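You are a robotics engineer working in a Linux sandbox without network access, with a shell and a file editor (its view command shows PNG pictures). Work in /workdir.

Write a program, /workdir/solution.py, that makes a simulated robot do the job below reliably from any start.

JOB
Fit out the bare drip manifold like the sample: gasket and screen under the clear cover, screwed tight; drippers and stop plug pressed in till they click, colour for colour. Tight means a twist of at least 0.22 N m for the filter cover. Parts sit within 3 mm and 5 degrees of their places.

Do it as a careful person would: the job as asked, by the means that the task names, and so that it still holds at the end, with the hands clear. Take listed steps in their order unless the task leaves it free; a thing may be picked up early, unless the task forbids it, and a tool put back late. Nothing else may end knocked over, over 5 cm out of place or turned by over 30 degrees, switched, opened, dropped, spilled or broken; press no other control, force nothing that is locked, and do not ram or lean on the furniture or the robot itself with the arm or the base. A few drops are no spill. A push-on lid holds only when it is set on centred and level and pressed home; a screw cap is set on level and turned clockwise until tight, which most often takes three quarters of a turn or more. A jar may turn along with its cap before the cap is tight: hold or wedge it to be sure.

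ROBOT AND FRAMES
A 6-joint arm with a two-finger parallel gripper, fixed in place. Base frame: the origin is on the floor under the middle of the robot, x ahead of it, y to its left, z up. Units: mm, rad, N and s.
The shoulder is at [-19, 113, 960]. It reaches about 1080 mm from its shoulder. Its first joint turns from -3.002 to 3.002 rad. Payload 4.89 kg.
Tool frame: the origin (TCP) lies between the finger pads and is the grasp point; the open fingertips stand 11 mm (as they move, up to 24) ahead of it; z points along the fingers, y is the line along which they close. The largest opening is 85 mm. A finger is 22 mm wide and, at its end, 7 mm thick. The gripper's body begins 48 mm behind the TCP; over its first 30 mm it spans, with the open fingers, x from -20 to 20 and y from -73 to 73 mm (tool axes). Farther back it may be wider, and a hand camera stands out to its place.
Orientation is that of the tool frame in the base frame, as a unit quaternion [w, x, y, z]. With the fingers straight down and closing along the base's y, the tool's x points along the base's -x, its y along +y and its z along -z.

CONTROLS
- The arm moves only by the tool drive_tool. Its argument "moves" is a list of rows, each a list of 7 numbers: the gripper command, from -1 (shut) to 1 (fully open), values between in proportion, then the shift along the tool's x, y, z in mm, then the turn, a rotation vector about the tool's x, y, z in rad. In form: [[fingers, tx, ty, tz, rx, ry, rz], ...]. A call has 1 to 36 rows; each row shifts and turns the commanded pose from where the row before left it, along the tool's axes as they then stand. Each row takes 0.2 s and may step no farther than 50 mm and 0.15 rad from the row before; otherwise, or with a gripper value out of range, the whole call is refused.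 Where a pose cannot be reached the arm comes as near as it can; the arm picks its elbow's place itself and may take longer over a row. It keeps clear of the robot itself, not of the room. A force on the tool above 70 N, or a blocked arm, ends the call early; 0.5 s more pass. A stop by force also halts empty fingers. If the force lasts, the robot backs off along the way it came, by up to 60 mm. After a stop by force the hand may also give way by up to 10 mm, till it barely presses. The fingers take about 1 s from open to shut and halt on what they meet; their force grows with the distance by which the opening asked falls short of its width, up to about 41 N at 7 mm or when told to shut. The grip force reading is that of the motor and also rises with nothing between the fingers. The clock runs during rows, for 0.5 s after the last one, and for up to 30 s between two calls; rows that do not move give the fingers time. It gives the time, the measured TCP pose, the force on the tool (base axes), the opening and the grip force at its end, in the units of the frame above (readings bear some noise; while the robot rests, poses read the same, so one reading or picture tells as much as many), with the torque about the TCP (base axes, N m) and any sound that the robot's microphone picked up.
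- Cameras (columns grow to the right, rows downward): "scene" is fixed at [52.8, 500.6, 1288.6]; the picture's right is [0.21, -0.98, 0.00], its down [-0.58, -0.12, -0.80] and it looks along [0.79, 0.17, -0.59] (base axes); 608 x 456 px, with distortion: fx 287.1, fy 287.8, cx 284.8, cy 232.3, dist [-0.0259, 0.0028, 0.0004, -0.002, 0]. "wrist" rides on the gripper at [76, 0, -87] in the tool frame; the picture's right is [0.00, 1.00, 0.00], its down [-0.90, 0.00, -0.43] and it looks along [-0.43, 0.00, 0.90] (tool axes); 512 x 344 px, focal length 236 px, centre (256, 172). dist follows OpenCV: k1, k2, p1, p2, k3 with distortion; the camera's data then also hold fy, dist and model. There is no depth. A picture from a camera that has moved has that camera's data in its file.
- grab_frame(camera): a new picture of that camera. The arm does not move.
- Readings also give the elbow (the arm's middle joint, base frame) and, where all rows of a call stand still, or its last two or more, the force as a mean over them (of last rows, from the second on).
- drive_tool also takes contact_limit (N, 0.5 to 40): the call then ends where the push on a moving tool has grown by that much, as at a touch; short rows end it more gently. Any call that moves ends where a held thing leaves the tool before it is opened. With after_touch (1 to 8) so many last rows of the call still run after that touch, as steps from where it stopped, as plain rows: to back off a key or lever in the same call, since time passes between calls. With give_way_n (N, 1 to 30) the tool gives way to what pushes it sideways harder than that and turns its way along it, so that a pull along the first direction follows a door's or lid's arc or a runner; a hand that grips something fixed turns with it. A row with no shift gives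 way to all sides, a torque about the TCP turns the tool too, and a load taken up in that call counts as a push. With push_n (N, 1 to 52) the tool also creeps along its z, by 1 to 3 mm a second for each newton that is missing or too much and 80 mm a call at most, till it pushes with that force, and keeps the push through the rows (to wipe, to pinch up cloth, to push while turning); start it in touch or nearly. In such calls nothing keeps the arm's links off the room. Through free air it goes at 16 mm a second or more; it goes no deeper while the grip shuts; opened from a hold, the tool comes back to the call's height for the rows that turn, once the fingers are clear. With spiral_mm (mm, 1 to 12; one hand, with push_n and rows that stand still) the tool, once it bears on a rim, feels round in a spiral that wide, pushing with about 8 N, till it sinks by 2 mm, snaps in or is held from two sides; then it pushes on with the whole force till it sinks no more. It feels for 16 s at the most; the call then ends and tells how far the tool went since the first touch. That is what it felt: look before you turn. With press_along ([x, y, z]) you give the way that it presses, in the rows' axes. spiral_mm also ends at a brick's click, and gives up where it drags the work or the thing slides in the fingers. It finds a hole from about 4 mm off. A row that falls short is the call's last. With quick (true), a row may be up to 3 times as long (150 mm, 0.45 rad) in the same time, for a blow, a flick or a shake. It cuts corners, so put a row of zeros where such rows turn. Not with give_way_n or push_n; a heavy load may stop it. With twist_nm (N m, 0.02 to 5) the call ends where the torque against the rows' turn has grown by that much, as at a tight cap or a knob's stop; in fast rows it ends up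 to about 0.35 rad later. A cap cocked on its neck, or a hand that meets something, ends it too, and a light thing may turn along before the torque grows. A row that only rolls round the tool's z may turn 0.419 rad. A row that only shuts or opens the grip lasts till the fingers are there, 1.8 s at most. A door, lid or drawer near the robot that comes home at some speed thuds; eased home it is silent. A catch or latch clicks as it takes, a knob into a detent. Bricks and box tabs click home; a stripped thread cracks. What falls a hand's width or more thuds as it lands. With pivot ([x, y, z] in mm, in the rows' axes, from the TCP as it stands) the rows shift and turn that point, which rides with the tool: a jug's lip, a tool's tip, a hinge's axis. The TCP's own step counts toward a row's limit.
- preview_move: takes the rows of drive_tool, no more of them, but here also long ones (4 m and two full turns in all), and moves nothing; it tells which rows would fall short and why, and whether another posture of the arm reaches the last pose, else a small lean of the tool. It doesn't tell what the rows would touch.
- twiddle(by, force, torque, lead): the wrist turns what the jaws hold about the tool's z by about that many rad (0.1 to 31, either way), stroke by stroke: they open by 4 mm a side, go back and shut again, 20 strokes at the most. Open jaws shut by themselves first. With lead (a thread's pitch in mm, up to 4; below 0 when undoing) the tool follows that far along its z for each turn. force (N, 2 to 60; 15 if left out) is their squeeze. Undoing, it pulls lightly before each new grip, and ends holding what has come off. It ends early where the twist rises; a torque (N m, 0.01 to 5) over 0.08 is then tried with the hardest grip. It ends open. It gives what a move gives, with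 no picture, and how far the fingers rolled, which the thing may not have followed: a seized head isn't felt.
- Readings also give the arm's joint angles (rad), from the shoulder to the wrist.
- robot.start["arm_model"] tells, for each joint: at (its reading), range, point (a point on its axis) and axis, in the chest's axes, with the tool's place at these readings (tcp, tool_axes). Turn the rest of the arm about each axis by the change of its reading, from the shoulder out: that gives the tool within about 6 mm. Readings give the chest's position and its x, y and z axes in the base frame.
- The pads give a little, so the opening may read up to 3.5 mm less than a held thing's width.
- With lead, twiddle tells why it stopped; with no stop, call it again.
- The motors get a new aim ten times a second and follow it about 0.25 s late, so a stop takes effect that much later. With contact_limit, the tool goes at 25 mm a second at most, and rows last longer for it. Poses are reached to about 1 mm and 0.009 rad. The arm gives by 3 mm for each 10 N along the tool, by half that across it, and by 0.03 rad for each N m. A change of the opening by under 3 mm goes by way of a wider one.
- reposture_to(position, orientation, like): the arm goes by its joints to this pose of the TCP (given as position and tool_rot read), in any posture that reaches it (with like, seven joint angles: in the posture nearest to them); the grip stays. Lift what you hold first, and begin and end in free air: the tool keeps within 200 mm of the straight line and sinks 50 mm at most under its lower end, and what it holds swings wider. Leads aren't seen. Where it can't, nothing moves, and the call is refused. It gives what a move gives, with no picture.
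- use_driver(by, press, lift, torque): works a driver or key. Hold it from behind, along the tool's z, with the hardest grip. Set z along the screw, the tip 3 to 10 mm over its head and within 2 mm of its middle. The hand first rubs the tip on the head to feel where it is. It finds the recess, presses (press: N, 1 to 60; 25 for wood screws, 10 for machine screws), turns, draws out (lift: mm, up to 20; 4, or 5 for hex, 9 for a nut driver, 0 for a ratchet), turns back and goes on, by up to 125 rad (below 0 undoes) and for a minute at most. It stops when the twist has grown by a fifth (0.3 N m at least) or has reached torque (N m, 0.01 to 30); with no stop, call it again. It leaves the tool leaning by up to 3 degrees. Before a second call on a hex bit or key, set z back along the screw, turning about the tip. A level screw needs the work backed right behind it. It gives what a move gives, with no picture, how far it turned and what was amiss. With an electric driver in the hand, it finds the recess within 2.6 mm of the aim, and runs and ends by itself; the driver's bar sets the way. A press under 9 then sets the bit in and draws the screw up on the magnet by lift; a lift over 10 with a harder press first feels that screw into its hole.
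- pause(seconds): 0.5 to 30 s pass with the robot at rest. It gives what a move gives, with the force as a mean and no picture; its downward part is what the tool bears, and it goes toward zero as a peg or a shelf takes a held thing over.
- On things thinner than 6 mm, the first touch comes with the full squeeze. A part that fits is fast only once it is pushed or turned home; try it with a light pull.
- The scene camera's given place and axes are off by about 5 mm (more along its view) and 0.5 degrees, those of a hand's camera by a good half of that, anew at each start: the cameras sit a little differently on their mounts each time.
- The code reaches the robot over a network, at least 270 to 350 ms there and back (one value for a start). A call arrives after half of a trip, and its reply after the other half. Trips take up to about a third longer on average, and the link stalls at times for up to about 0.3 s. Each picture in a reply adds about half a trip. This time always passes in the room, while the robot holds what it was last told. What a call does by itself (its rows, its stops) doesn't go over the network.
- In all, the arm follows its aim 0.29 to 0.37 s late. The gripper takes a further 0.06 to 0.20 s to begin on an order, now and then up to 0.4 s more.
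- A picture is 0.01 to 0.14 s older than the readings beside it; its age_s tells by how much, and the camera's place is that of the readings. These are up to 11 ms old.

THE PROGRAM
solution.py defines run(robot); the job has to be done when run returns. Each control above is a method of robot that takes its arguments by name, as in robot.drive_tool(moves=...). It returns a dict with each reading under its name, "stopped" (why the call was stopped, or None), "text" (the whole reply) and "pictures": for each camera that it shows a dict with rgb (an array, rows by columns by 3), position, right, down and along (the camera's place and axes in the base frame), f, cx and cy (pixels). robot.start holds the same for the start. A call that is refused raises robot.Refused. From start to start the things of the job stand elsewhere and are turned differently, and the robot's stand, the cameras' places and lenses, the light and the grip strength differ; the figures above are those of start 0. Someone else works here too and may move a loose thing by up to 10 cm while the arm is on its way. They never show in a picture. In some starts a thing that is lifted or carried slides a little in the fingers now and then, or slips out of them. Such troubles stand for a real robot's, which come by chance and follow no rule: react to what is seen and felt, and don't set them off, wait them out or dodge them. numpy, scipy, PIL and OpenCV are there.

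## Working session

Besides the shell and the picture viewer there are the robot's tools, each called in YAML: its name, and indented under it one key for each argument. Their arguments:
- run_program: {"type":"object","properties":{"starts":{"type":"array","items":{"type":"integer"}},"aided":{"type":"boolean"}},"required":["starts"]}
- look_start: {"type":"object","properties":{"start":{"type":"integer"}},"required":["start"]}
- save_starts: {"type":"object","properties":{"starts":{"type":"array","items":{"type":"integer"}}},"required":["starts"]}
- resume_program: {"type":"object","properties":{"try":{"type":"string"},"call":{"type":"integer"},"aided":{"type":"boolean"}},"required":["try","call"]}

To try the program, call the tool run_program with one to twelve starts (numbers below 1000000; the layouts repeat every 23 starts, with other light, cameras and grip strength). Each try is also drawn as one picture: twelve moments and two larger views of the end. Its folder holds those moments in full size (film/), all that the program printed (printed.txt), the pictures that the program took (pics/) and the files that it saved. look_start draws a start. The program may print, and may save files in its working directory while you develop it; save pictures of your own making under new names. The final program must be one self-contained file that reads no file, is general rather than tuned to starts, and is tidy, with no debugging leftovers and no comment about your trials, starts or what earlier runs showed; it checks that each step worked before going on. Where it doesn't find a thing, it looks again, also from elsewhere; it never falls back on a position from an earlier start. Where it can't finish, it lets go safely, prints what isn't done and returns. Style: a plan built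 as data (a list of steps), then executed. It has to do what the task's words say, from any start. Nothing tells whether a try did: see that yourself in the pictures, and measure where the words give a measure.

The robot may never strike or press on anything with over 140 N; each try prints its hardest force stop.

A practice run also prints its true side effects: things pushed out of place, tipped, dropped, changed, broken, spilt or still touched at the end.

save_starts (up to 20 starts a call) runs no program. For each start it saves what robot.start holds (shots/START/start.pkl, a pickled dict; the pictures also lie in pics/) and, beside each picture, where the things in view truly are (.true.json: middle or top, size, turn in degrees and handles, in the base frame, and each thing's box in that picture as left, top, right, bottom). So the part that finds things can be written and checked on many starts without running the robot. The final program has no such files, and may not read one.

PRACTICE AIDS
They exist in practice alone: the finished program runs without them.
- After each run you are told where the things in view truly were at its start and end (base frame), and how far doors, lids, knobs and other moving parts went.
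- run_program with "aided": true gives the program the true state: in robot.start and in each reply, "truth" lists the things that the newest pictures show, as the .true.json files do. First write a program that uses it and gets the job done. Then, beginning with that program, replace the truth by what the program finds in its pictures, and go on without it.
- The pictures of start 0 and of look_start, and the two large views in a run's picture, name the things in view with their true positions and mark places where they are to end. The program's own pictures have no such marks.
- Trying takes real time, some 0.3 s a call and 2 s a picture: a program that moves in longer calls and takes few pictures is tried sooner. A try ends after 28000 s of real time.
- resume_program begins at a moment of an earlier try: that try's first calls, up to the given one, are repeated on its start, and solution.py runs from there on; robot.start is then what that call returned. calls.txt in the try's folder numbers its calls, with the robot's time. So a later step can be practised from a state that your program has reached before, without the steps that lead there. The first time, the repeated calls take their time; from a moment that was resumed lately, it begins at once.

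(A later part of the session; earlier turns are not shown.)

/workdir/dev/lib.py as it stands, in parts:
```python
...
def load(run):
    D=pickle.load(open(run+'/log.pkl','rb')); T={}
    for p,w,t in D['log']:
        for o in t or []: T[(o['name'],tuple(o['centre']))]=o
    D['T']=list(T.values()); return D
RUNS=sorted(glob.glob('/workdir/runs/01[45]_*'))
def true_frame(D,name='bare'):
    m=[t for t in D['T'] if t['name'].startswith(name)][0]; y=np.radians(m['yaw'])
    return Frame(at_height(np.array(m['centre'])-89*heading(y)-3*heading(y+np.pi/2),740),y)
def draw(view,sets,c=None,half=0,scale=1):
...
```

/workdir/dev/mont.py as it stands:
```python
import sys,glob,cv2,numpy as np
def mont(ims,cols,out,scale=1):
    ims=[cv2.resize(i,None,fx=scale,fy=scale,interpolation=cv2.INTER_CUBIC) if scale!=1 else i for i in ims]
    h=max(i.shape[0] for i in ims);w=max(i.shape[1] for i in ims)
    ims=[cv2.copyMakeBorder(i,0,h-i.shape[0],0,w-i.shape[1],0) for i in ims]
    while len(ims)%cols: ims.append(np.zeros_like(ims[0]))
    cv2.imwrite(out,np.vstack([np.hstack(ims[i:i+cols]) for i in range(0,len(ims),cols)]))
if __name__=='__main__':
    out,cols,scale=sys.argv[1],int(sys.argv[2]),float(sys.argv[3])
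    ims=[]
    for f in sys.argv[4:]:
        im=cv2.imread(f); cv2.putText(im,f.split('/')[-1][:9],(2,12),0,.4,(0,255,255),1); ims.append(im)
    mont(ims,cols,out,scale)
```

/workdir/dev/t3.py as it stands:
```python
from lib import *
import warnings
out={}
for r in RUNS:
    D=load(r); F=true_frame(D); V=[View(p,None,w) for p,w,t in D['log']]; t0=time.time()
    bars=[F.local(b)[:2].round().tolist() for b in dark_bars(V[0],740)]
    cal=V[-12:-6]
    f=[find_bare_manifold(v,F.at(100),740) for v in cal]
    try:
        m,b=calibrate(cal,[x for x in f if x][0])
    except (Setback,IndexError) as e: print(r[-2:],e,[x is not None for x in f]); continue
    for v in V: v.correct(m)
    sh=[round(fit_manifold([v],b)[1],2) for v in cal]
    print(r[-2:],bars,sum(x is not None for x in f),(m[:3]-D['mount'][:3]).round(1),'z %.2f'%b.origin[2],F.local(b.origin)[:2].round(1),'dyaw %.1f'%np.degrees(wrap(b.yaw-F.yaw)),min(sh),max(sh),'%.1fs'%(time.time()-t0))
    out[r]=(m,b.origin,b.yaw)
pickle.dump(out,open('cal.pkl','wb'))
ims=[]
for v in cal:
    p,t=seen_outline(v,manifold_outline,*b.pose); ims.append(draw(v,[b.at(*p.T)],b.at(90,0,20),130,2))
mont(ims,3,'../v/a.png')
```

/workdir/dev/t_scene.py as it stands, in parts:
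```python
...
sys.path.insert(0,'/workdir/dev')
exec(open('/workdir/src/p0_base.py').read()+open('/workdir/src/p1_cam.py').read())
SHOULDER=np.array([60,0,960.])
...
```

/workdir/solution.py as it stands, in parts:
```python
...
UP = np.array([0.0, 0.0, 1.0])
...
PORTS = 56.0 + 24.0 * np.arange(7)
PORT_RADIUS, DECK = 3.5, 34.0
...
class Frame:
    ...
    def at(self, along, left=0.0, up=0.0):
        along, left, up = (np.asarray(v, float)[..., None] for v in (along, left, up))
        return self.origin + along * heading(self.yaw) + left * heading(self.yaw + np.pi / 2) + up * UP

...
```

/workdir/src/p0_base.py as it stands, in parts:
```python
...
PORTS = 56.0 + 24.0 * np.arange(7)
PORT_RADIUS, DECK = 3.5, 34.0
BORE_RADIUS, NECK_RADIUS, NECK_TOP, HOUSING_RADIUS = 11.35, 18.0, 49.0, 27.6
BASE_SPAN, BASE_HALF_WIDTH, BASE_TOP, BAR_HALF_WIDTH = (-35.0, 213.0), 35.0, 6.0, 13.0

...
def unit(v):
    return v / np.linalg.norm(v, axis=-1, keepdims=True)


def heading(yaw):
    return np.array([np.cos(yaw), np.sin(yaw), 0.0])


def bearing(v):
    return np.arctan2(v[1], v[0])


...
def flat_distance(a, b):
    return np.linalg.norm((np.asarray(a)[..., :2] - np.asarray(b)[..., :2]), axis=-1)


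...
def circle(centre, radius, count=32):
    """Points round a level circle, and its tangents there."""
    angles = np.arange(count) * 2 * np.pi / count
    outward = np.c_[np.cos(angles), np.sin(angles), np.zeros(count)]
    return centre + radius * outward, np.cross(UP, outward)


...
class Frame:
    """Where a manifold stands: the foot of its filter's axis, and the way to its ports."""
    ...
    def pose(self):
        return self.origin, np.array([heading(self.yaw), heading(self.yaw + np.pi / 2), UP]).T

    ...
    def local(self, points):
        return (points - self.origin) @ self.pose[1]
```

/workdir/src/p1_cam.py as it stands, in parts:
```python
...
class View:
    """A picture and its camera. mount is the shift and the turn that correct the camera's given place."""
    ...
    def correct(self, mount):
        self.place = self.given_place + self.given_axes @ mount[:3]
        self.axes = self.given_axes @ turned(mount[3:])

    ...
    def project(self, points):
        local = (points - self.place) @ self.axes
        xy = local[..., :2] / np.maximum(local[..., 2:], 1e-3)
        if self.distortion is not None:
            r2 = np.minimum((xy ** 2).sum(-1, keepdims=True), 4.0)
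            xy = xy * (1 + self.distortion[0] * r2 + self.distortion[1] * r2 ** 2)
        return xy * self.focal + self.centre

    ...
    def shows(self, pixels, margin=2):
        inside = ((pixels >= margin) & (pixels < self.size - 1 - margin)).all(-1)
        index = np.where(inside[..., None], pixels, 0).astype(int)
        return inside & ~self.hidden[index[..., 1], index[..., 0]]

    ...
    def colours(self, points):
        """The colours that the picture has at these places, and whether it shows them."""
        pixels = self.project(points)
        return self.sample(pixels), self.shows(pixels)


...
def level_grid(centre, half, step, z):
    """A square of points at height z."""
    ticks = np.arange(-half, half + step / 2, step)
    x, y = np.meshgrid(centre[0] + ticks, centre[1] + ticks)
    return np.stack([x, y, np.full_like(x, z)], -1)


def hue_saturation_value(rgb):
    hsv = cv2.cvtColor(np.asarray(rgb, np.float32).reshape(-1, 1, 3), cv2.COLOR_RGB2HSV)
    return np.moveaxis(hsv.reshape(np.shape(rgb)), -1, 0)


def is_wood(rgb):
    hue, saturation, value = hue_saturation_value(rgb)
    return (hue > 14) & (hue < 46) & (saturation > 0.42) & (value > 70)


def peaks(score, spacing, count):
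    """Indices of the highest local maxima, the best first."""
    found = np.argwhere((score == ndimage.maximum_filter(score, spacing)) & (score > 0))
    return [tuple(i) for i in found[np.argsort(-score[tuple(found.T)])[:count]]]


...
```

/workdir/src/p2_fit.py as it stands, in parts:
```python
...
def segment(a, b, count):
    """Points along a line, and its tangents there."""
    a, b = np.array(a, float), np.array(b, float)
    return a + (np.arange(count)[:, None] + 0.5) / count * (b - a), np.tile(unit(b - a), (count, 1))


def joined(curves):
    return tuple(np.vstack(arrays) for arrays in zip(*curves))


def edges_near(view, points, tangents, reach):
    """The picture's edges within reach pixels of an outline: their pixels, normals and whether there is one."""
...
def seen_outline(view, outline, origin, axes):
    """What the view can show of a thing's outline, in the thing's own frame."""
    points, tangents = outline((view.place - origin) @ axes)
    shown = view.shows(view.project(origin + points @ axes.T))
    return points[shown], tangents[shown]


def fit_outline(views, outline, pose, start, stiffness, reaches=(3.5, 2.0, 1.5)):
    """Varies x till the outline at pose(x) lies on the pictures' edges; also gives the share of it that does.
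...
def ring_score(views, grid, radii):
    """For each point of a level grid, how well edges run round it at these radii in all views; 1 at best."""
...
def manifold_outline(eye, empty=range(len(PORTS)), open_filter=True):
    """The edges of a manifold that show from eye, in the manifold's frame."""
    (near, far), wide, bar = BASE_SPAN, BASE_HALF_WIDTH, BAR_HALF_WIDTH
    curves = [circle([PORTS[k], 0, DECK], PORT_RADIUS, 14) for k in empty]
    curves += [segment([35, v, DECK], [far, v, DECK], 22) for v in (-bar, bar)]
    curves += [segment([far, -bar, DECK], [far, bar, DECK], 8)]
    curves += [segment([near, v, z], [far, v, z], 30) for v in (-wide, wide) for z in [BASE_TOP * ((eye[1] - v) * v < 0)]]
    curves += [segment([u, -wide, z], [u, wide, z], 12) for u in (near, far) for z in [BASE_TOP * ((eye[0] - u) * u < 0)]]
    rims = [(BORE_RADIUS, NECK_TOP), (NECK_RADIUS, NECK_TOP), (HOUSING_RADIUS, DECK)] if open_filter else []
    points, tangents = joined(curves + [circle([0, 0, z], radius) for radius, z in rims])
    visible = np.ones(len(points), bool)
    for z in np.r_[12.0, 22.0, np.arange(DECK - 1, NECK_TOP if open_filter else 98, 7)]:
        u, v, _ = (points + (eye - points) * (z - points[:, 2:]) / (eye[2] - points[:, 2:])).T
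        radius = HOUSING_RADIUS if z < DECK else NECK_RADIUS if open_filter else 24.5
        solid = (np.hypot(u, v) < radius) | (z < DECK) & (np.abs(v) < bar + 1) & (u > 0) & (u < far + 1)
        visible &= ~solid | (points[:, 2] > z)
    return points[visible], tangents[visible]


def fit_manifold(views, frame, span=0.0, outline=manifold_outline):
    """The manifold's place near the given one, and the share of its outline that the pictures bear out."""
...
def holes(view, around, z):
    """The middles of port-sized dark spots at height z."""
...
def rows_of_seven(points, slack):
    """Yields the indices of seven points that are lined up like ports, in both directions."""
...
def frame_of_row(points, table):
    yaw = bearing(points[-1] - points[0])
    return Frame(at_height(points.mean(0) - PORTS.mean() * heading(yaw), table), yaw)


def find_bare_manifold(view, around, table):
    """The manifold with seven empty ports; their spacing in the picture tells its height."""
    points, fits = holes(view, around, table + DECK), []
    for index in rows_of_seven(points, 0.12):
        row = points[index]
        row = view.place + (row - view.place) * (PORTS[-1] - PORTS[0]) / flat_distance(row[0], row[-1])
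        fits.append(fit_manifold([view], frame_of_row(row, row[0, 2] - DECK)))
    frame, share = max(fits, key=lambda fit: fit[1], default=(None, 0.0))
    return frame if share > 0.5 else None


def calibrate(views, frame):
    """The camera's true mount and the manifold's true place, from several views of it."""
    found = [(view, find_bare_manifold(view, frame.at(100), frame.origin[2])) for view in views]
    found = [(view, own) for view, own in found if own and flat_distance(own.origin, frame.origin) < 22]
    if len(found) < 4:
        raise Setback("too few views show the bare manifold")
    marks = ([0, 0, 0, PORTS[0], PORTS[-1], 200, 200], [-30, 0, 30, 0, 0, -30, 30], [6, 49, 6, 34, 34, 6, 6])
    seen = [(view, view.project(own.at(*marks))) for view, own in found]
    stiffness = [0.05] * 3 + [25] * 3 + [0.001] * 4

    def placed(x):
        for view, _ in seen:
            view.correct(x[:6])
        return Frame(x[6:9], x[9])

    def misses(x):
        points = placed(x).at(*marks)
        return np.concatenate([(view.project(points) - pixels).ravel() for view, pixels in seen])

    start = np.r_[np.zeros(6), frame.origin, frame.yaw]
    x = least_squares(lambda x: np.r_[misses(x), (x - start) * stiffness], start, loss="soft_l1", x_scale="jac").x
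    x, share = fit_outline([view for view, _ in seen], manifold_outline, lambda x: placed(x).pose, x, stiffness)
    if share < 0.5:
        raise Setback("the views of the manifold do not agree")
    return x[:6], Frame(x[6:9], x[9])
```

View /workdir/v/a.png

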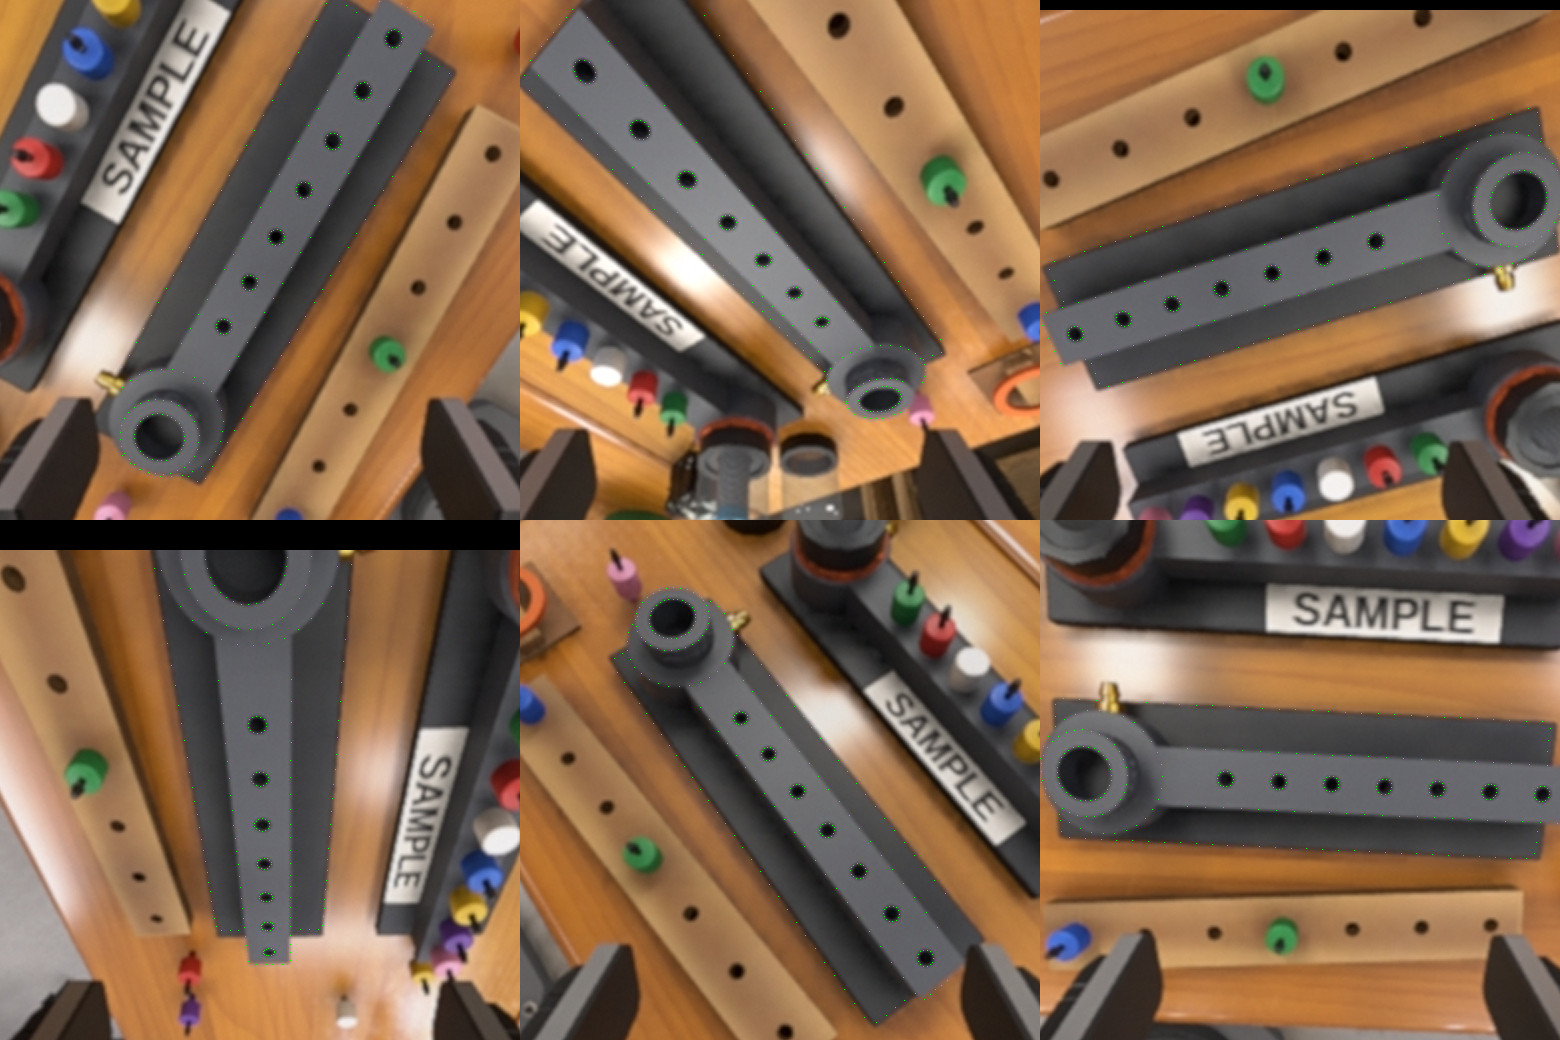

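```bash
cd /workdir/dev; cat > t4.py <<'E'
from lib import *
cal=pickle.load(open('cal.pkl','rb'))
names='p0 pitch pr deck bar barend near far wide basetop bore neck ntop hous'.split()
d0=np.array([56,24,3.5,34,13,213,-35,213,35,6,11.35,18,49,27.6])
def outl(d,eye):
    p0,pitch,pr,deck,bar,barend,near,far,wide,bt,bore,neck,nt,hous=d
    c=[circle([p0+pitch*k,0,deck],pr,14) for k in range(7)]
    c+=[segment([35,v,deck],[barend,v,deck],22) for v in (-bar,bar)]+[segment([barend,-bar,deck],[barend,bar,deck],8)]
    c+=[segment([near,v,z],[far,v,z],30) for v in (-wide,wide) for z in [bt*((eye[1]-np.sign(v)*35)*v<0)]]
    c+=[segment([u,-wide,z],[u,wide,z],12) for u,u0 in ((near,-35),(far,213)) for z in [bt*((eye[0]-u0)*u<0)]]
    return joined(c+[circle([0,0,z],r) for r,z in ((bore,nt),(neck,nt),(hous,deck))])
res=[]
for r,(m,o,y) in cal.items():
    D=load(r); V=[View(p,m,w) for p,w,t in D['log']][-12:]
    x=np.r_[m,o[:2],y,d0,0]
    for it in range(2):
        F=Frame(np.r_[x[6:8],740],x[8]); M=[]
        for v in V:
            v.correct(x[:6]); eye=F.local(v.place); P,T=outl(x[9:-1],eye)
            vis=cKDTree(manifold_outline(eye)[0]).query(outl(d0,eye)[0])[0]<.01
            px,n,f=edges_near(v,F.at(*P.T),T@F.pose[1].T,1.5 if it else 2.); f&=vis
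            M.append((v,eye,f,px[f],n[f]))
        def fun(x):
            F=Frame(np.r_[x[6:8],740],x[8]); out=[]
            for v,eye,f,px,n in M:
                v.correct(x[:6]); v.focal=np.full(2,236.4+x[-1])
                out.append(((v.project(F.at(*outl(x[9:-1],eye)[0][f].T))-px)*n).sum(1))
            return np.concatenate(out)
        s=least_squares(fun,x,loss='cauchy',f_scale=.3,x_scale='jac',max_nfev=8);x=s.x
    res.append(x[9:]); print(r[-2:],(x[:3]-m[:3]).round(1),x[9:].round(1),np.median(abs(s.fun)).round(2))
print(dict(zip(names+['f'],np.median(res,0).round(2))));print(np.std(res,0).round(2))
E
python3 t4.py
cat > t5.py <<'E'
from lib import *
for r in [x for x in RUNS if x[-2:] in ('25','28','30','31')]:
    D=load(r); F=true_frame(D); V=[View(p,None,w) for p,w,t in D['log']]
    for v in V[-12:-6]:
        pts=holes(v,F.at(100),774); o=[]
        for idx in rows_of_seven(pts,.12):
            row=pts[idx]; row=v.place+(row-v.place)*144/flat_distance(row[0],row[-1])
            f,s=fit_manifold([v],frame_of_row(row,row[0,2]-DECK)); o.append((F.local(f.origin).round().tolist(),round(s,2)))
        print(r[-2:],len(pts),o)
E
python3 t5.py
```

```text
23 [0. 0. 0.] [ 56.   24.    3.5  34.   13.  213.  -35.  213.   35.    6.   11.4  18.
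  49.   27.6   0. ] 0.26
24 [-0.   0.  -0.1] [ 56.   24.    3.5  33.8  12.9 211.7 -33.7 213.   34.8  10.7  11.4  18.
  49.1  27.7   0.4] 0.13
26 [0.6 0.8 0.3] [ 5.590e+01  2.400e+01  3.300e+00  3.360e+01  1.300e+01  2.251e+02
 -3.360e+01  2.133e+02  3.460e+01  1.130e+01  1.120e+01  1.800e+01
  4.890e+01  2.770e+01 -2.000e-01] 0.13
27 [0. 0. 0.] [ 56.   24.    3.5  34.   13.  213.  -35.  213.   35.    6.   11.4  18.
  49.   27.6   0. ] 0.43
29 [0. 0. 0.] [ 56.   24.    3.5  34.   13.  213.  -35.  213.   35.    6.   11.4  18.
  49.   27.6   0. ] 0.41
32 [0. 0. 0.] [ 56.   24.    3.5  34.   13.  213.  -35.  213.   35.    6.   11.4  18.
  49.   27.6   0. ] 0.43
33 [0. 0. 0.] [ 56.   24.    3.5  34.   13.  213.  -35.  213.   35.    6.   11.4  18.
  49.   27.6   0. ] 0.5
34 [0.1 0.5 0.3] [ 5.590e+01  2.400e+01  3.200e+00  3.320e+01  1.300e+01  2.115e+02
 -3.320e+01  2.131e+02  3.450e+01  1.090e+01  1.120e+01  1.800e+01
  4.830e+01  2.760e+01  2.000e-01] 0.14
35 [0.6 0.6 0.3] [ 5.590e+01  2.400e+01  3.500e+00  3.360e+01  1.300e+01  2.118e+02
 -3.760e+01  2.134e+02  3.470e+01  1.120e+01  1.130e+01  1.800e+01
  4.890e+01  2.770e+01 -2.000e-01] 0.12
36 [0. 0. 0.] [ 56.   24.    3.5  34.   13.  213.  -35.  213.   35.    6.   11.4  18.
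  49.   27.6   0. ] 0.4
38 [0. 0. 0.] [ 56.   24.    3.5  34.   13.  213.  -35.  213.   35.    6.   11.4  18.
  49.   27.6   0. ] 0.22
39 [0. 0. 0.] [ 56.   24.    3.5  34.   13.  213.  -35.  213.   35.    6.   11.4  18.
  49.   27.6   0. ] 0.25
40 [0. 0. 0.] [ 56.   24.    3.5  34.   13.  213.  -35.  213.   35.    6.   11.4  18.
  49.   27.6   0. ] 0.2
41 [0. 0. 0.] [ 56.   24.    3.5  34.   13.  213.  -35.  213.   35.    6.   11.4  18.
  49.   27.6   0. ] 0.32
42 [0. 0. 0.] [ 56.   24.    3.5  34.   13.  213.  -35.  213.   35.    6.   11.4  18.
  49.   27.6   0. ] 0.21
44 [ 0.2 -0.6  0.5] [ 5.590e+01  2.400e+01  3.200e+00  3.360e+01  1.300e+01  2.317e+02
 -3.330e+01  2.134e+02  3.470e+01  1.100e+01  1.110e+01  1.800e+01
  4.890e+01  2.760e+01  1.000e-01] 0.16
45 [0. 0. 0.] [ 56.   24.    3.5  34.   13.  213.  -35.  213.   35.    6.   11.4  18.
  49.   27.6   0. ] 0.5
{'p0': np.float64(56.0), 'pitch': np.float64(24.0), 'pr': np.float64(3.5), 'deck': np.float64(34.0), 'bar': np.float64(13.0), 'barend': np.float64(213.0), 'near': np.float64(-35.0), 'far': np.float64(213.0), 'wide': np.float64(35.0), 'basetop': np.float64(6.0), 'bore': np.float64(11.35), 'neck': np.float64(18.0), 'ntop': np.float64(49.0), 'hous': np.float64(27.6), 'f': np.float64(0.0)}
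[0.04 0.01 0.09 0.22 0.02 5.19 0.97 0.14 0.17 2.28 0.06 0.01 0.17 0.03
 0.13]
25 38 [([-3.0, -2.0, -4.0], np.float64(0.76)), ([253.0, 0.0, -4.0], np.float64(0.85))]
25 37 [([-4.0, 1.0, -2.0], np.float64(0.84)), ([252.0, 3.0, -2.0], np.float64(0.54))]
25 38 [([-2.0, 0.0, -2.0], np.float64(0.86)), ([254.0, 2.0, -2.0], np.float64(0.74))]
25 35 [([-0.0, -1.0, -0.0], np.float64(0.77)), ([255.0, 1.0, -0.0], np.float64(0.6))]
25 43 [([-1.0, -1.0, -2.0], np.float64(0.81)), ([255.0, 1.0, -2.0], np.float64(0.53))]
25 33 [([-2.0, -2.0, -3.0], np.float64(0.8)), ([254.0, -0.0, -3.0], np.float64(0.58))]
28 33 [([-7.0, -2.0, -11.0], np.float64(0.65)), ([251.0, -3.0, -11.0], np.float64(0.77))]
28 38 [([252.0, 5.0, -5.0], np.float64(0.55)), ([-4.0, 7.0, -5.0], np.float64(0.85))]
28 39 [([3.0, 2.0, -8.0], np.float64(0.9)), ([259.0, 0.0, -8.0], np.float64(0.79))]
28 31 [([5.0, -6.0, -4.0], np.float64(0.81)), ([261.0, -8.0, -4.0], np.float64(0.6))]
28 35 [([-1.0, -2.0, -11.0], np.float64(0.9)), ([255.0, -3.0, -11.0], np.float64(0.59))]
28 37 [([-4.0, -5.0, -10.0], np.float64(0.89)), ([252.0, -7.0, -10.0], np.float64(0.61))]
30 40 [([-3.0, 3.0, -7.0], np.float64(0.7)), ([254.0, 2.0, -7.0], np.float64(0.8))]
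30 41 [([254.0, 4.0, -5.0], np.float64(0.53)), ([-2.0, 5.0, -5.0], np.float64(0.76))]
30 37 [([-1.0, 1.0, -8.0], np.float64(0.68)), ([256.0, 0.0, -8.0], np.float64(0.67))]
30 40 [([-0.0, -0.0, -4.0], np.float64(0.93)), ([256.0, -2.0, -4.0], np.float64(0.63))]
30 39 [([-4.0, 2.0, -4.0], np.float64(0.94)), ([252.0, 1.0, -4.0], np.float64(0.69))]
30 29 [([-4.0, 2.0, -7.0], np.float64(0.71)), ([253.0, 1.0, -7.0], np.float64(0.58))]
31 33 [([1.0, -2.0, 1.0], np.float64(0.74)), ([258.0, -2.0, 1.0], np.float64(0.74))]
31 30 [([-1.0, -5.0, 0.0], np.float64(0.83)), ([255.0, -5.0, 0.0], np.float64(0.54))]
31 32 [([-4.0, -3.0, 1.0], np.float64(0.85)), ([253.0, -3.0, 1.0], np.float64(0.59))]
31 34 [([-4.0, 2.0, 2.0], np.float64(0.77)), ([252.0, 2.0, 2.0], np.float64(0.61))]
31 32 [([-1.0, 0.0, 3.0], np.float64(0.8)), ([255.0, -0.0, 3.0], np.float64(0.51))]
31 28 [([0.0, 1.0, 2.0], np.float64(0.85)), ([257.0, 0.0, 2.0], np.float64(0.7))]
```

```bash
cd /workdir; python3 - <<'E'
s=open('src/p0_base.py').read()
s=s.replace("PORT_RADIUS, DECK = 3.5, 34.0","PORT_RADIUS, DECK = 3.3, 33.8")
s=s.replace("= 11.35, 18.0, 49.0, 27.6","= 11.25, 18.0, 49.0, 27.7")
s=s.replace("BASE_SPAN, BASE_HALF_WIDTH, BASE_TOP, BAR_HALF_WIDTH = (-35.0, 213.0), 35.0, 6.0, 13.0","BASE_SPAN, BASE_HALF_WIDTH, BASE_TOP = (-33.5, 213.3), 34.7, 11.0\nBAR_END, BAR_HALF_WIDTH = 211.8, 13.0")
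open('src/p0_base.py','w').write(s)
s=open('src/p2_fit.py').read()
s=s.replace("[far, v, DECK], 22)","[BAR_END, v, DECK], 22)").replace("segment([far, -bar, DECK], [far, bar, DECK], 8)","segment([BAR_END, -bar, DECK], [BAR_END, bar, DECK], 8)")
s=s.replace("np.r_[12.0, 22.0, np.arange","np.r_[14.0, 23.0, np.arange")
s=s.replace('''def find_bare_manifold''','''def right_way_round(views, frame):
    """How much darker it is round the filter than beyond the last port."""
    def dark_share(along):
        dark = []
        for view in views:
            rgb, shown = view.colours(frame.at(*np.meshgrid(along, np.linspace(-28, 28, 9)), BASE_TOP))
            dark += list((~is_wood(rgb) & (rgb.max(-1) < 150))[shown])
        return np.mean(dark) if len(dark) > 10 else 0.5

    return dark_share(np.linspace(-28, 30, 9)) - dark_share(np.linspace(228, 285, 9))


def find_bare_manifold''')
s=s.replace("key=lambda fit: fit[1], default","key=lambda fit: fit[1] + right_way_round([view], fit[0]), default")
s=s.replace("[6, 49, 6, 34, 34, 6, 6]","[11, 49, 11, 34, 34, 11, 11]")
open('src/p2_fit.py','w').write(s)
E
cd dev; python3 t3.py; sed -i 's/^d0=.*/d0=np.array([56,24,3.3,33.8,13,211.8,-33.5,213.3,34.7,11,11.25,18,49,27.7])/; s/return np.concatenate(out)/return np.concatenate(out+[(x[9:-1]-d0)*.3])/; s/; print(r\[-2:\].*$//; s/np.sign(v)\*35/np.sign(v)*34.7/; s/((near,-35),(far,213))/((near,-33.5),(far,213.3))/' t4.py; python3 t4.py | sed 's/np.float64//g'
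```

```text
23 [[93.0, -4.0], [-164.0, 159.0]] 6 [ 0.1 -0.6  0.2] z 739.92 [-0.9 -2.5] dyaw 0.2 0.89 1.0 2.9s
24 [[69.0, 123.0], [-101.0, 394.0]] 6 [-0.1 -1.1  0.4] z 740.12 [-0.8  1.7] dyaw -0.2 0.9 1.0 2.7s
25 [[89.0, 1.0], [-175.0, -164.0]] 6 [-0.1 -0.5  0.1] z 740.07 [-2.3 -0.7] dyaw 0.2 0.9 0.99 2.6s
26 [[85.0, -3.0], [-292.0, -33.0]] 6 [ 0.  -0.9  0. ] z 739.92 [-1.6 -1.7] dyaw 0.1 0.89 0.99 2.5s
27 [] 5 [-0.3 -0.8  0.3] z 740.08 [-1.5  0.4] dyaw -0.5 0.97 0.98 2.3s
28 [[147.0, -1.0], [-199.0, -78.0]] 6 [-0.6 -0.8  0.3] z 740.21 [-1.4 -1.2] dyaw -0.8 0.91 0.99 2.8s
29 [[83.0, -0.0], [88.0, -0.0]] 5 [-0.2 -0.8  0.2] z 739.69 [-1.8 -1.5] dyaw -0.4 0.88 0.99 3.0s
30 [[81.0, 10.0], [-78.0, -165.0]] 6 [-1.1 -1.4  0.2] z 740.20 [-1.8  1.8] dyaw -0.3 0.89 1.0 2.8s
31 [[88.0, -4.0], [-195.0, 10.0]] 6 [-0.5 -1.   0.1] z 739.99 [-1.1 -1.3] dyaw -0.1 0.89 1.0 2.5s
32 [[89.0, -5.0], [-110.0, 406.0]] 6 [-0.5 -0.7 -0.1] z 739.74 [-1.9 -1.3] dyaw 0.2 0.97 0.99 4.2s
33 [[91.0, -3.0], [-192.0, -166.0]] 6 [ 0.1  0.1 -0.1] z 739.64 [-1.6 -2. ] dyaw 0.6 0.88 0.98 2.8s
34 [[88.0, -2.0]] 6 [ 0.2 -0.9  0.2] z 739.55 [-0.1  1. ] dyaw 0.3 0.9 0.99 2.7s
35 [[120.0, 0.0], [125.0, 0.0]] 5 [ 0.3 -1.5  0.2] z 739.96 [-1.4  1. ] dyaw 0.2 0.89 0.99 2.4s
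36 [[-106.0, 400.0], [-111.0, 851.0]] 6 [ 1.1 -2.4  0.5] z 739.87 [-0.8 -1.7] dyaw 0.1 0.87 0.99 2.4s
37 [[75.0, 5.0], [-120.0, 404.0]] 6 [-0.5 -1.1  0.1] z 740.23 [-3.  -0.1] dyaw -0.3 0.89 0.99 2.4s
38 [[87.0, -2.0]] 6 [ 0.  -0.2  0. ] z 739.92 [-2.3 -0.5] dyaw -0.2 0.9 0.99 2.4s
39 [[86.0, -1.0], [-160.0, -175.0]] 6 [-0.4 -1.2  0. ] z 740.00 [-2.2  0.6] dyaw -0.2 0.9 0.99 2.2s
40 [[94.0, -1.0], [89.0, -0.0]] 6 [-0.5 -0.8  0.2] z 740.18 [0.7 1. ] dyaw -0.4 0.9 1.0 3.4s
41 [[93.0, 0.0], [27.0, -231.0]] 6 [-0.4 -1.  -0. ] z 740.05 [-0.7  1.8] dyaw -0.0 0.94 1.0 2.5s
42 [[89.0, 2.0], [-243.0, -104.0]] 6 [-0.6 -1.   0.1] z 740.26 [-2.4  0.6] dyaw -0.6 0.88 1.0 2.9s
43 [[91.0, 6.0], [-270.0, -93.0]] 6 [ 0.1 -0.9  0.1] z 740.07 [-1.5 -1. ] dyaw 0.0 0.89 1.0 2.8s
44 [[94.0, 2.0], [19.0, -228.0]] 6 [-0.9 -1.6  0. ] z 740.06 [ 0.5 -0.9] dyaw 0.1 0.96 0.98 3.1s
45 [[-94.0, 429.0], [-94.0, 434.0]] 6 [ 0.1 -1.  -0.1] z 739.63 [-1.6  1.9] dyaw -0.1 0.94 0.98 3.5s
{'p0': (55.91), 'pitch': (24.0), 'pr': (3.36), 'deck': (33.65), 'bar': (13.0), 'barend': (211.75), 'near': (-33.33), 'far': (213.35), 'wide': (34.61), 'basetop': (11.38), 'bore': (11.23), 'neck': (17.99), 'ntop': (48.95), 'hous': (27.68), 'f': (-0.11)}
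[0.04 0.02 0.19 0.16 0.07 0.09 0.14 0.09 0.12 0.34 0.13 0.03 0.19 0.03
 0.4 ]
```

```bash
cd /workdir; cat > src/p3_parts.py <<'E'

# ---------------------------------------------------------------- the parts in pictures

@dataclass(frozen=True)
class Shape:
    """A round part. Heights count from its foot; drums are (radius, bottom, top), rims (radius, height)."""
    drums: tuple
    rims: tuple = ()
    blurred: tuple = ()  # drums that hide what is behind them but have no sharp outline

    def outline(self, eye):
        """The edges that show from eye, in the part's frame."""
        curves, off_axis = [], max(np.hypot(*eye[:2]), 1e-6)
        for radius, bottom, top in self.drums:
            for z, open_to_view in ((bottom, eye[2] < bottom), (top, eye[2] > top)):
                points, tangents = circle([0, 0, z], radius, int(16 + radius))
                facing = open_to_view | (points[:, :2] @ eye[:2] > radius ** 2)
                curves.append((points[facing], tangents[facing]))
            if off_axis > radius + 0.2 * abs(eye[2]):
                for side in (-1, 1):
                    foot = radius * heading(bearing(eye) + side * np.arccos(radius / off_axis))
                    curves.append(segment(foot + bottom * UP, foot + top * UP, int(1 + (top - bottom) / 4)))
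        curves += [circle([0, 0, z], radius, int(16 + radius)) for radius, z in self.rims if (eye[2] > z) == (z > 0)]
        points, tangents = joined(curves)
        rays = points[:, None] + unit(eye - points)[:, None] * np.arange(1.5, 40, 1.5)[:, None]
        spread, height = np.hypot(rays[..., 0], rays[..., 1]), rays[..., 2]
        hidden = np.zeros(len(points), bool)
        for radius, bottom, top in self.drums + self.blurred:
            hidden |= ((spread < radius - 0.3) & (height > bottom) & (height < top)).any(1)
        return points[~hidden], tangents[~hidden]


DRIPPER = Shape(drums=((7.7, 10, 24),), blurred=((3.0, 24, 36),))
PLUG = Shape(drums=((7.7, 10, 24),))
GASKET = Shape(drums=((25.5, 0, 4),), rims=((18.75, 4),))
SCREEN = Shape(drums=((10.5, 0, 58),), rims=((7.85, 58), (7.85, 0)))
COVER = Shape(drums=((24.3, 0, 14),), rims=((18.5, 14),))


def tint(rgb):
    """A colour's hue and saturation as a point in the unit disc."""
    hue, saturation, _ = hue_saturation_value(rgb)
    return saturation[..., None] * np.stack([np.cos(np.radians(hue)), np.sin(np.radians(hue))], -1)


def ring_colour(views, centre, radius):
    """The colour that the views mostly show round a level circle."""
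    points, colours = circle(centre, radius, 16)[0], []
    for view in views:
        rgb, shown = view.colours(points)
        if shown.mean() > 0.6:
            colours.append(np.median(rgb[shown], axis=0))
    return np.median(colours, axis=0) if colours else np.zeros(3)


def ring_candidates(views, around, half, z, radii, count):
    grid = level_grid(around, half, 1.2, z)
    score = ring_score(views, grid, radii)
    return [(grid[i], score[i]) for i in peaks(score - 0.12, 9, count)]

E
cat > dev/t6.py <<'E'
from lib import *
cal=pickle.load(open('cal.pkl','rb'))
out={}
for r,(m,o,y) in cal.items():
    D=load(r); V=[View(p,m,w) for p,w,t in D['log']][-12:]; F=Frame(o,y); t0=time.time()
    C={k:ring_candidates(V,F.at(70,40),400,740+z,rad,n) for k,z,rad,n in (('d24',24,[7.7],30),('d28',28,[7.7],30),('s',48,[7.7],30),('scr',58,[7.85,10.5],8),('g',16,[18.75,25.5],8),('c',14,[18.5,24.3],8))}
    out[r]=C; line=r[-2:]
    def rep(keys,names,ex=()):
        c=sum((C[k] for k in keys),[]); T=[t['centre'] for t in D['T'] if t['name'] in names]
        good=[max([s for p,s in c if flat_distance(p,t)<4],default=0) for t in T]
        S=true_frame(D,'sample')
        bad=max([(s,F.local(p)[:2].round().tolist()) for p,s in c if min(flat_distance(p,np.array(T)))>9 and not (abs(S.local(p)[1])<22 and -30<S.local(p)[0]<220) and not (abs(F.local(p)[1])<22 and -30<F.local(p)[0]<220)],default=(0,0))
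        return ' | n%d %.2f bad %.2f %s'%(len(T),min(good),*bad)
    line+=rep(['d24','d28'],['dripper','stop plug'])+rep(['scr'],['filter screen'])+rep(['g'],['gasket'])+rep(['c'],['filter cover'])
    print(line,'%.0fs'%(time.time()-t0),flush=True)
pickle.dump(out,open('cand.pkl','wb'))
E
cd dev; python3 t6.py
```

```text
23 | n7 0.44 bad 0.36 [-296.0, -153.0] | n1 0.89 bad 0.29 [-222.0, -107.0] | n1 0.83 bad 0.56 [-60.0, 105.0] | n1 0.68 bad 0.73 [-106.0, -48.0] 14s
24 | n7 0.51 bad 0.39 [-73.0, 196.0] | n1 0.90 bad 0.32 [-96.0, -107.0] | n1 0.80 bad 0.58 [-144.0, 97.0] | n1 0.74 bad 0.73 [-134.0, -52.0] 14s
25 | n7 0.51 bad 0.26 [135.0, 365.0] | n1 0.89 bad 0.35 [-69.0, -109.0] | n1 0.82 bad 0.59 [-70.0, 76.0] | n1 0.70 bad 0.74 [-101.0, -49.0] 10s
26 | n7 0.49 bad 0.58 [-113.0, 189.0] | n1 0.92 bad 0.29 [-52.0, 195.0] | n1 0.83 bad 0.64 [-118.0, 93.0] | n1 0.76 bad 0.74 [-115.0, -60.0] 10s
27 | n7 0.51 bad 0.58 [-70.0, 184.0] | n1 0.86 bad 0.31 [119.0, 320.0] | n1 0.79 bad 0.64 [-113.0, 102.0] | n1 0.71 bad 0.74 [-103.0, -37.0] 10s
28 | n7 0.49 bad 0.49 [-119.0, -146.0] | n1 0.51 bad 0.29 [-58.0, 173.0] | n1 0.77 bad 0.66 [-126.0, 81.0] | n1 0.72 bad 0.71 [-103.0, -75.0] 10s
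29 | n7 0.48 bad 0.44 [-141.0, 241.0] | n1 0.73 bad 0.31 [-25.0, 143.0] | n1 0.81 bad 0.65 [-120.0, 92.0] | n1 0.73 bad 0.73 [-101.0, -74.0] 11s
30 | n7 0.58 bad 0.28 [-98.0, 77.0] | n1 0.90 bad 0.30 [390.0, 228.0] | n1 0.83 bad 0.63 [-111.0, 90.0] | n1 0.72 bad 0.74 [-90.0, -81.0] 10s
31 | n7 0.60 bad 0.47 [-60.0, 186.0] | n1 0.91 bad 0.36 [-23.0, 129.0] | n1 0.82 bad 0.52 [-123.0, 163.0] | n1 0.58 bad 0.74 [-103.0, -68.0] 8s
32 | n7 0.43 bad 0.39 [-152.0, -45.0] | n1 0.78 bad 0.28 [397.0, 218.0] | n1 0.80 bad 0.60 [-128.0, 112.0] | n1 0.69 bad 0.73 [-101.0, -92.0] 9s
33 | n7 0.45 bad 0.33 [-71.0, 119.0] | n1 0.48 bad 0.37 [325.0, -103.0] | n1 0.76 bad 0.55 [-122.0, 11.0] | n1 0.65 bad 0.74 [-118.0, -74.0] 10s
34 | n7 0.54 bad 0.40 [-87.0, -119.0] | n1 0.90 bad 0.26 [-109.0, 78.0] | n1 0.74 bad 0.63 [-152.0, 115.0] | n1 0.70 bad 0.69 [-148.0, -64.0] 10s
35 | n7 0.56 bad 0.35 [-94.0, -84.0] | n1 0.88 bad 0.27 [-28.0, 126.0] | n1 0.83 bad 0.62 [-109.0, 12.0] | n1 0.74 bad 0.76 [-103.0, -85.0] 10s
36 | n7 0.48 bad 0.44 [-163.0, 216.0] | n1 0.82 bad 0.32 [-22.0, 183.0] | n1 0.82 bad 0.58 [-131.0, 194.0] | n1 0.66 bad 0.73 [-121.0, -51.0] 9s
37 | n7 0.50 bad 0.42 [-178.0, 19.0] | n1 0.84 bad 0.29 [-55.0, 126.0] | n1 0.72 bad 0.66 [-116.0, 102.0] | n1 0.73 bad 0.66 [-129.0, -78.0] 9s
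38 | n7 0.55 bad 0.41 [-58.0, 188.0] | n1 0.87 bad 0.31 [296.0, -86.0] | n1 0.83 bad 0.61 [-114.0, 65.0] | n1 0.74 bad 0.75 [-103.0, -52.0] 10s
39 | n7 0.52 bad 0.37 [-118.0, 256.0] | n1 0.79 bad 0.28 [-79.0, 228.0] | n1 0.81 bad 0.62 [-129.0, 42.0] | n1 0.71 bad 0.72 [-90.0, -64.0] 11s
40 | n7 0.48 bad 0.35 [-117.0, -66.0] | n1 0.91 bad 0.38 [-95.0, 181.0] | n1 0.72 bad 0.62 [-135.0, 193.0] | n1 0.71 bad 0.64 [-121.0, -66.0] 12s
41 | n7 0.48 bad 0.33 [-153.0, -74.0] | n1 0.89 bad 0.26 [144.0, 292.0] | n1 0.78 bad 0.64 [-79.0, 101.0] | n1 0.74 bad 0.70 [-99.0, 1.0] 10s
42 | n7 0.48 bad 0.46 [-81.0, 184.0] | n1 0.91 bad 0.28 [213.0, 386.0] | n1 0.82 bad 0.59 [-167.0, 155.0] | n1 0.64 bad 0.71 [-114.0, -75.0] 11s
43 | n7 0.47 bad 0.53 [-108.0, 172.0] | n1 0.67 bad 0.30 [310.0, -46.0] | n1 0.80 bad 0.60 [-119.0, 37.0] | n1 0.73 bad 0.72 [-108.0, -71.0] 9s
44 | n7 0.48 bad 0.31 [-60.0, 186.0] | n1 0.90 bad 0.28 [148.0, 291.0] | n1 0.83 bad 0.62 [-91.0, 81.0] | n1 0.72 bad 0.77 [-117.0, -61.0] 7s
45 | n7 0.50 bad 0.38 [-111.0, 217.0] | n1 0.67 bad 0.31 [298.0, 69.0] | n1 0.81 bad 0.62 [-81.0, 99.0] | n1 0.71 bad 0.75 [-99.0, -66.0] 8s
```

```bash
cd /workdir/dev; cat > t7.py <<'E'
from lib import *
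np.set_printoptions(suppress=True,linewidth=200)
cal=pickle.load(open('cal.pkl','rb')); cand=pickle.load(open('cand.pkl','rb'))
I=np.eye(3); col={}; ims=[]
hsv=lambda c:(hue_saturation_value(c)*[1,100,1]).round()
for r,(m,o,y) in cal.items():
    D=load(r); V=[View(p,m,w) for p,w,t in D['log']][-12:]; F=Frame(o,y); C=cand[r]
    pts=np.array([p for p,s in C['s']])
    fr=[frame_of_row(pts[i],740) for i in rows_of_seven(pts,.03)]
    fr=[f for f in fr if flat_distance(f.at(128),F.at(128))>30]
    S=max(fr,key=lambda f:right_way_round(V,f)); S,sh=fit_manifold(V,S,outline=lambda e:manifold_outline(e,(),False))
    ref=np.array([ring_colour(V,S.at(u,0,48),5.3) for u in PORTS])
    line=r[-2:]+' S %d %.2f'%(len(fr),sh)
    for k in range(7): col.setdefault(k,[]).append(hsv(ref[k]))
    for name,shape,keys,top,rad in (('dripper',DRIPPER,['d24','d28'],24,5.3),('stop plug',PLUG,['d24','d28'],24,5.3),('filter screen',SCREEN,['scr'],58,9.2),('gasket',GASKET,['g'],4,22),('filter cover',COVER,['c'],14,21.5)):
        for t in [t for t in D['T'] if t['name']==name]:
            p,s=max([(p,s) for k in keys for p,s in C[k] if flat_distance(p,t['centre'])<4],key=lambda a:a[1])
            x,sh=fit_outline(V,shape.outline,lambda x:(x,I),p-top*UP,[.05,.05,.05])
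            c=ring_colour(V,x+top*UP,rad); d=np.linalg.norm(tint(ref)-tint(c),axis=1)
            col.setdefault('e'+name,[]).append(np.r_[x[:2]-t['centre'][:2],x[2]-t['foot_top_z'][0],sh])
            if top==24: col.setdefault('d%d'%d.argmin(),[]).append(np.sort(d)[:2])
            else: col.setdefault(name,[]).append(hsv(c))
            if r[-2:] in('24','26') and len(ims)<36 and (name!='dripper' or not any(n=='dripper' for n,_ in ims[-3:])):
                vs=[v for v in V if v.shows(v.project(x+top/2*UP),25)]; vs.sort(key=lambda v:np.linalg.norm(v.place-x))
                for v in vs[:3]: ims.append((name,draw(v,[x+seen_outline(v,shape.outline,x,I)[0]],x+top/2*UP,32,4)))
for k,v in col.items(): print(k,len(v),np.min(v,0).round(2),np.median(v,0).round(2),np.max(v,0).round(2))
mont([i for n,i in ims],6,'../v/a.png')
E
python3 t7.py
```

```text
0 23 [109.  40. 119.] [126.  44. 144.] [134.  48. 169.]
1 23 [  1.  57. 165.] [  3.  64. 196.] [  6.  70. 249.]
2 23 [ 12.   0. 202.] [ 53.   4. 252.] [329.  10. 255.]
3 23 [221.  52. 155.] [223.  63. 193.] [226.  67. 232.]
4 23 [ 41.  64. 193.] [ 44.  70. 228.] [ 48.  74. 254.]
5 23 [261.  44. 128.] [270.  49. 159.] [291.  52. 186.]
6 23 [324.  20. 195.] [340.  31. 238.] [348.  36. 255.]
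edripper 138 [-2.78 -3.8  -1.2   0.68] [-0.27 -0.05 -0.47  0.91] [2.35 2.33 0.69 1.  ]
d0 23 [0.02 0.34] [0.06 0.48] [0.11 0.53]
d1 23 [0.01 0.34] [0.02 0.4 ] [0.09 0.49]
d3 23 [0.   0.35] [0.02 0.45] [0.16 0.54]
d4 23 [0.01 0.44] [0.02 0.48] [0.06 0.51]
d5 23 [0.   0.36] [0.03 0.45] [0.11 0.5 ]
d6 23 [0.   0.25] [0.02 0.31] [0.05 0.32]
estop plug 23 [-2.84 -2.58 -1.02  0.77] [-0.15 -0.44 -0.47  0.93] [ 1.77  2.11 -0.03  0.97]
d2 23 [0.   0.23] [0.01 0.28] [0.06 0.31]
efilter screen 23 [-1.98 -2.68 -1.59  0.65] [-0.24 -0.12  0.11  0.87] [2.69 2.38 1.94 0.99]
filter screen 23 [176.  25. 103.] [198.  43. 174.] [202.  54. 215.]
egasket 23 [-1.21 -2.15 -0.89  0.61] [-0.44 -0.67  0.16  0.93] [2.81 2.57 1.38 0.97]
gasket 23 [ 17.  64. 190.] [ 19.  73. 231.] [ 22.  76. 254.]
efilter cover 23 [-1.43 -1.91 -0.43  0.62] [ 0.21 -0.49  0.18  0.83] [2.2  2.33 1.5  0.92]
filter cover 23 [ 2.  2. 79.] [24. 10. 97.] [350.  26. 133.]
```

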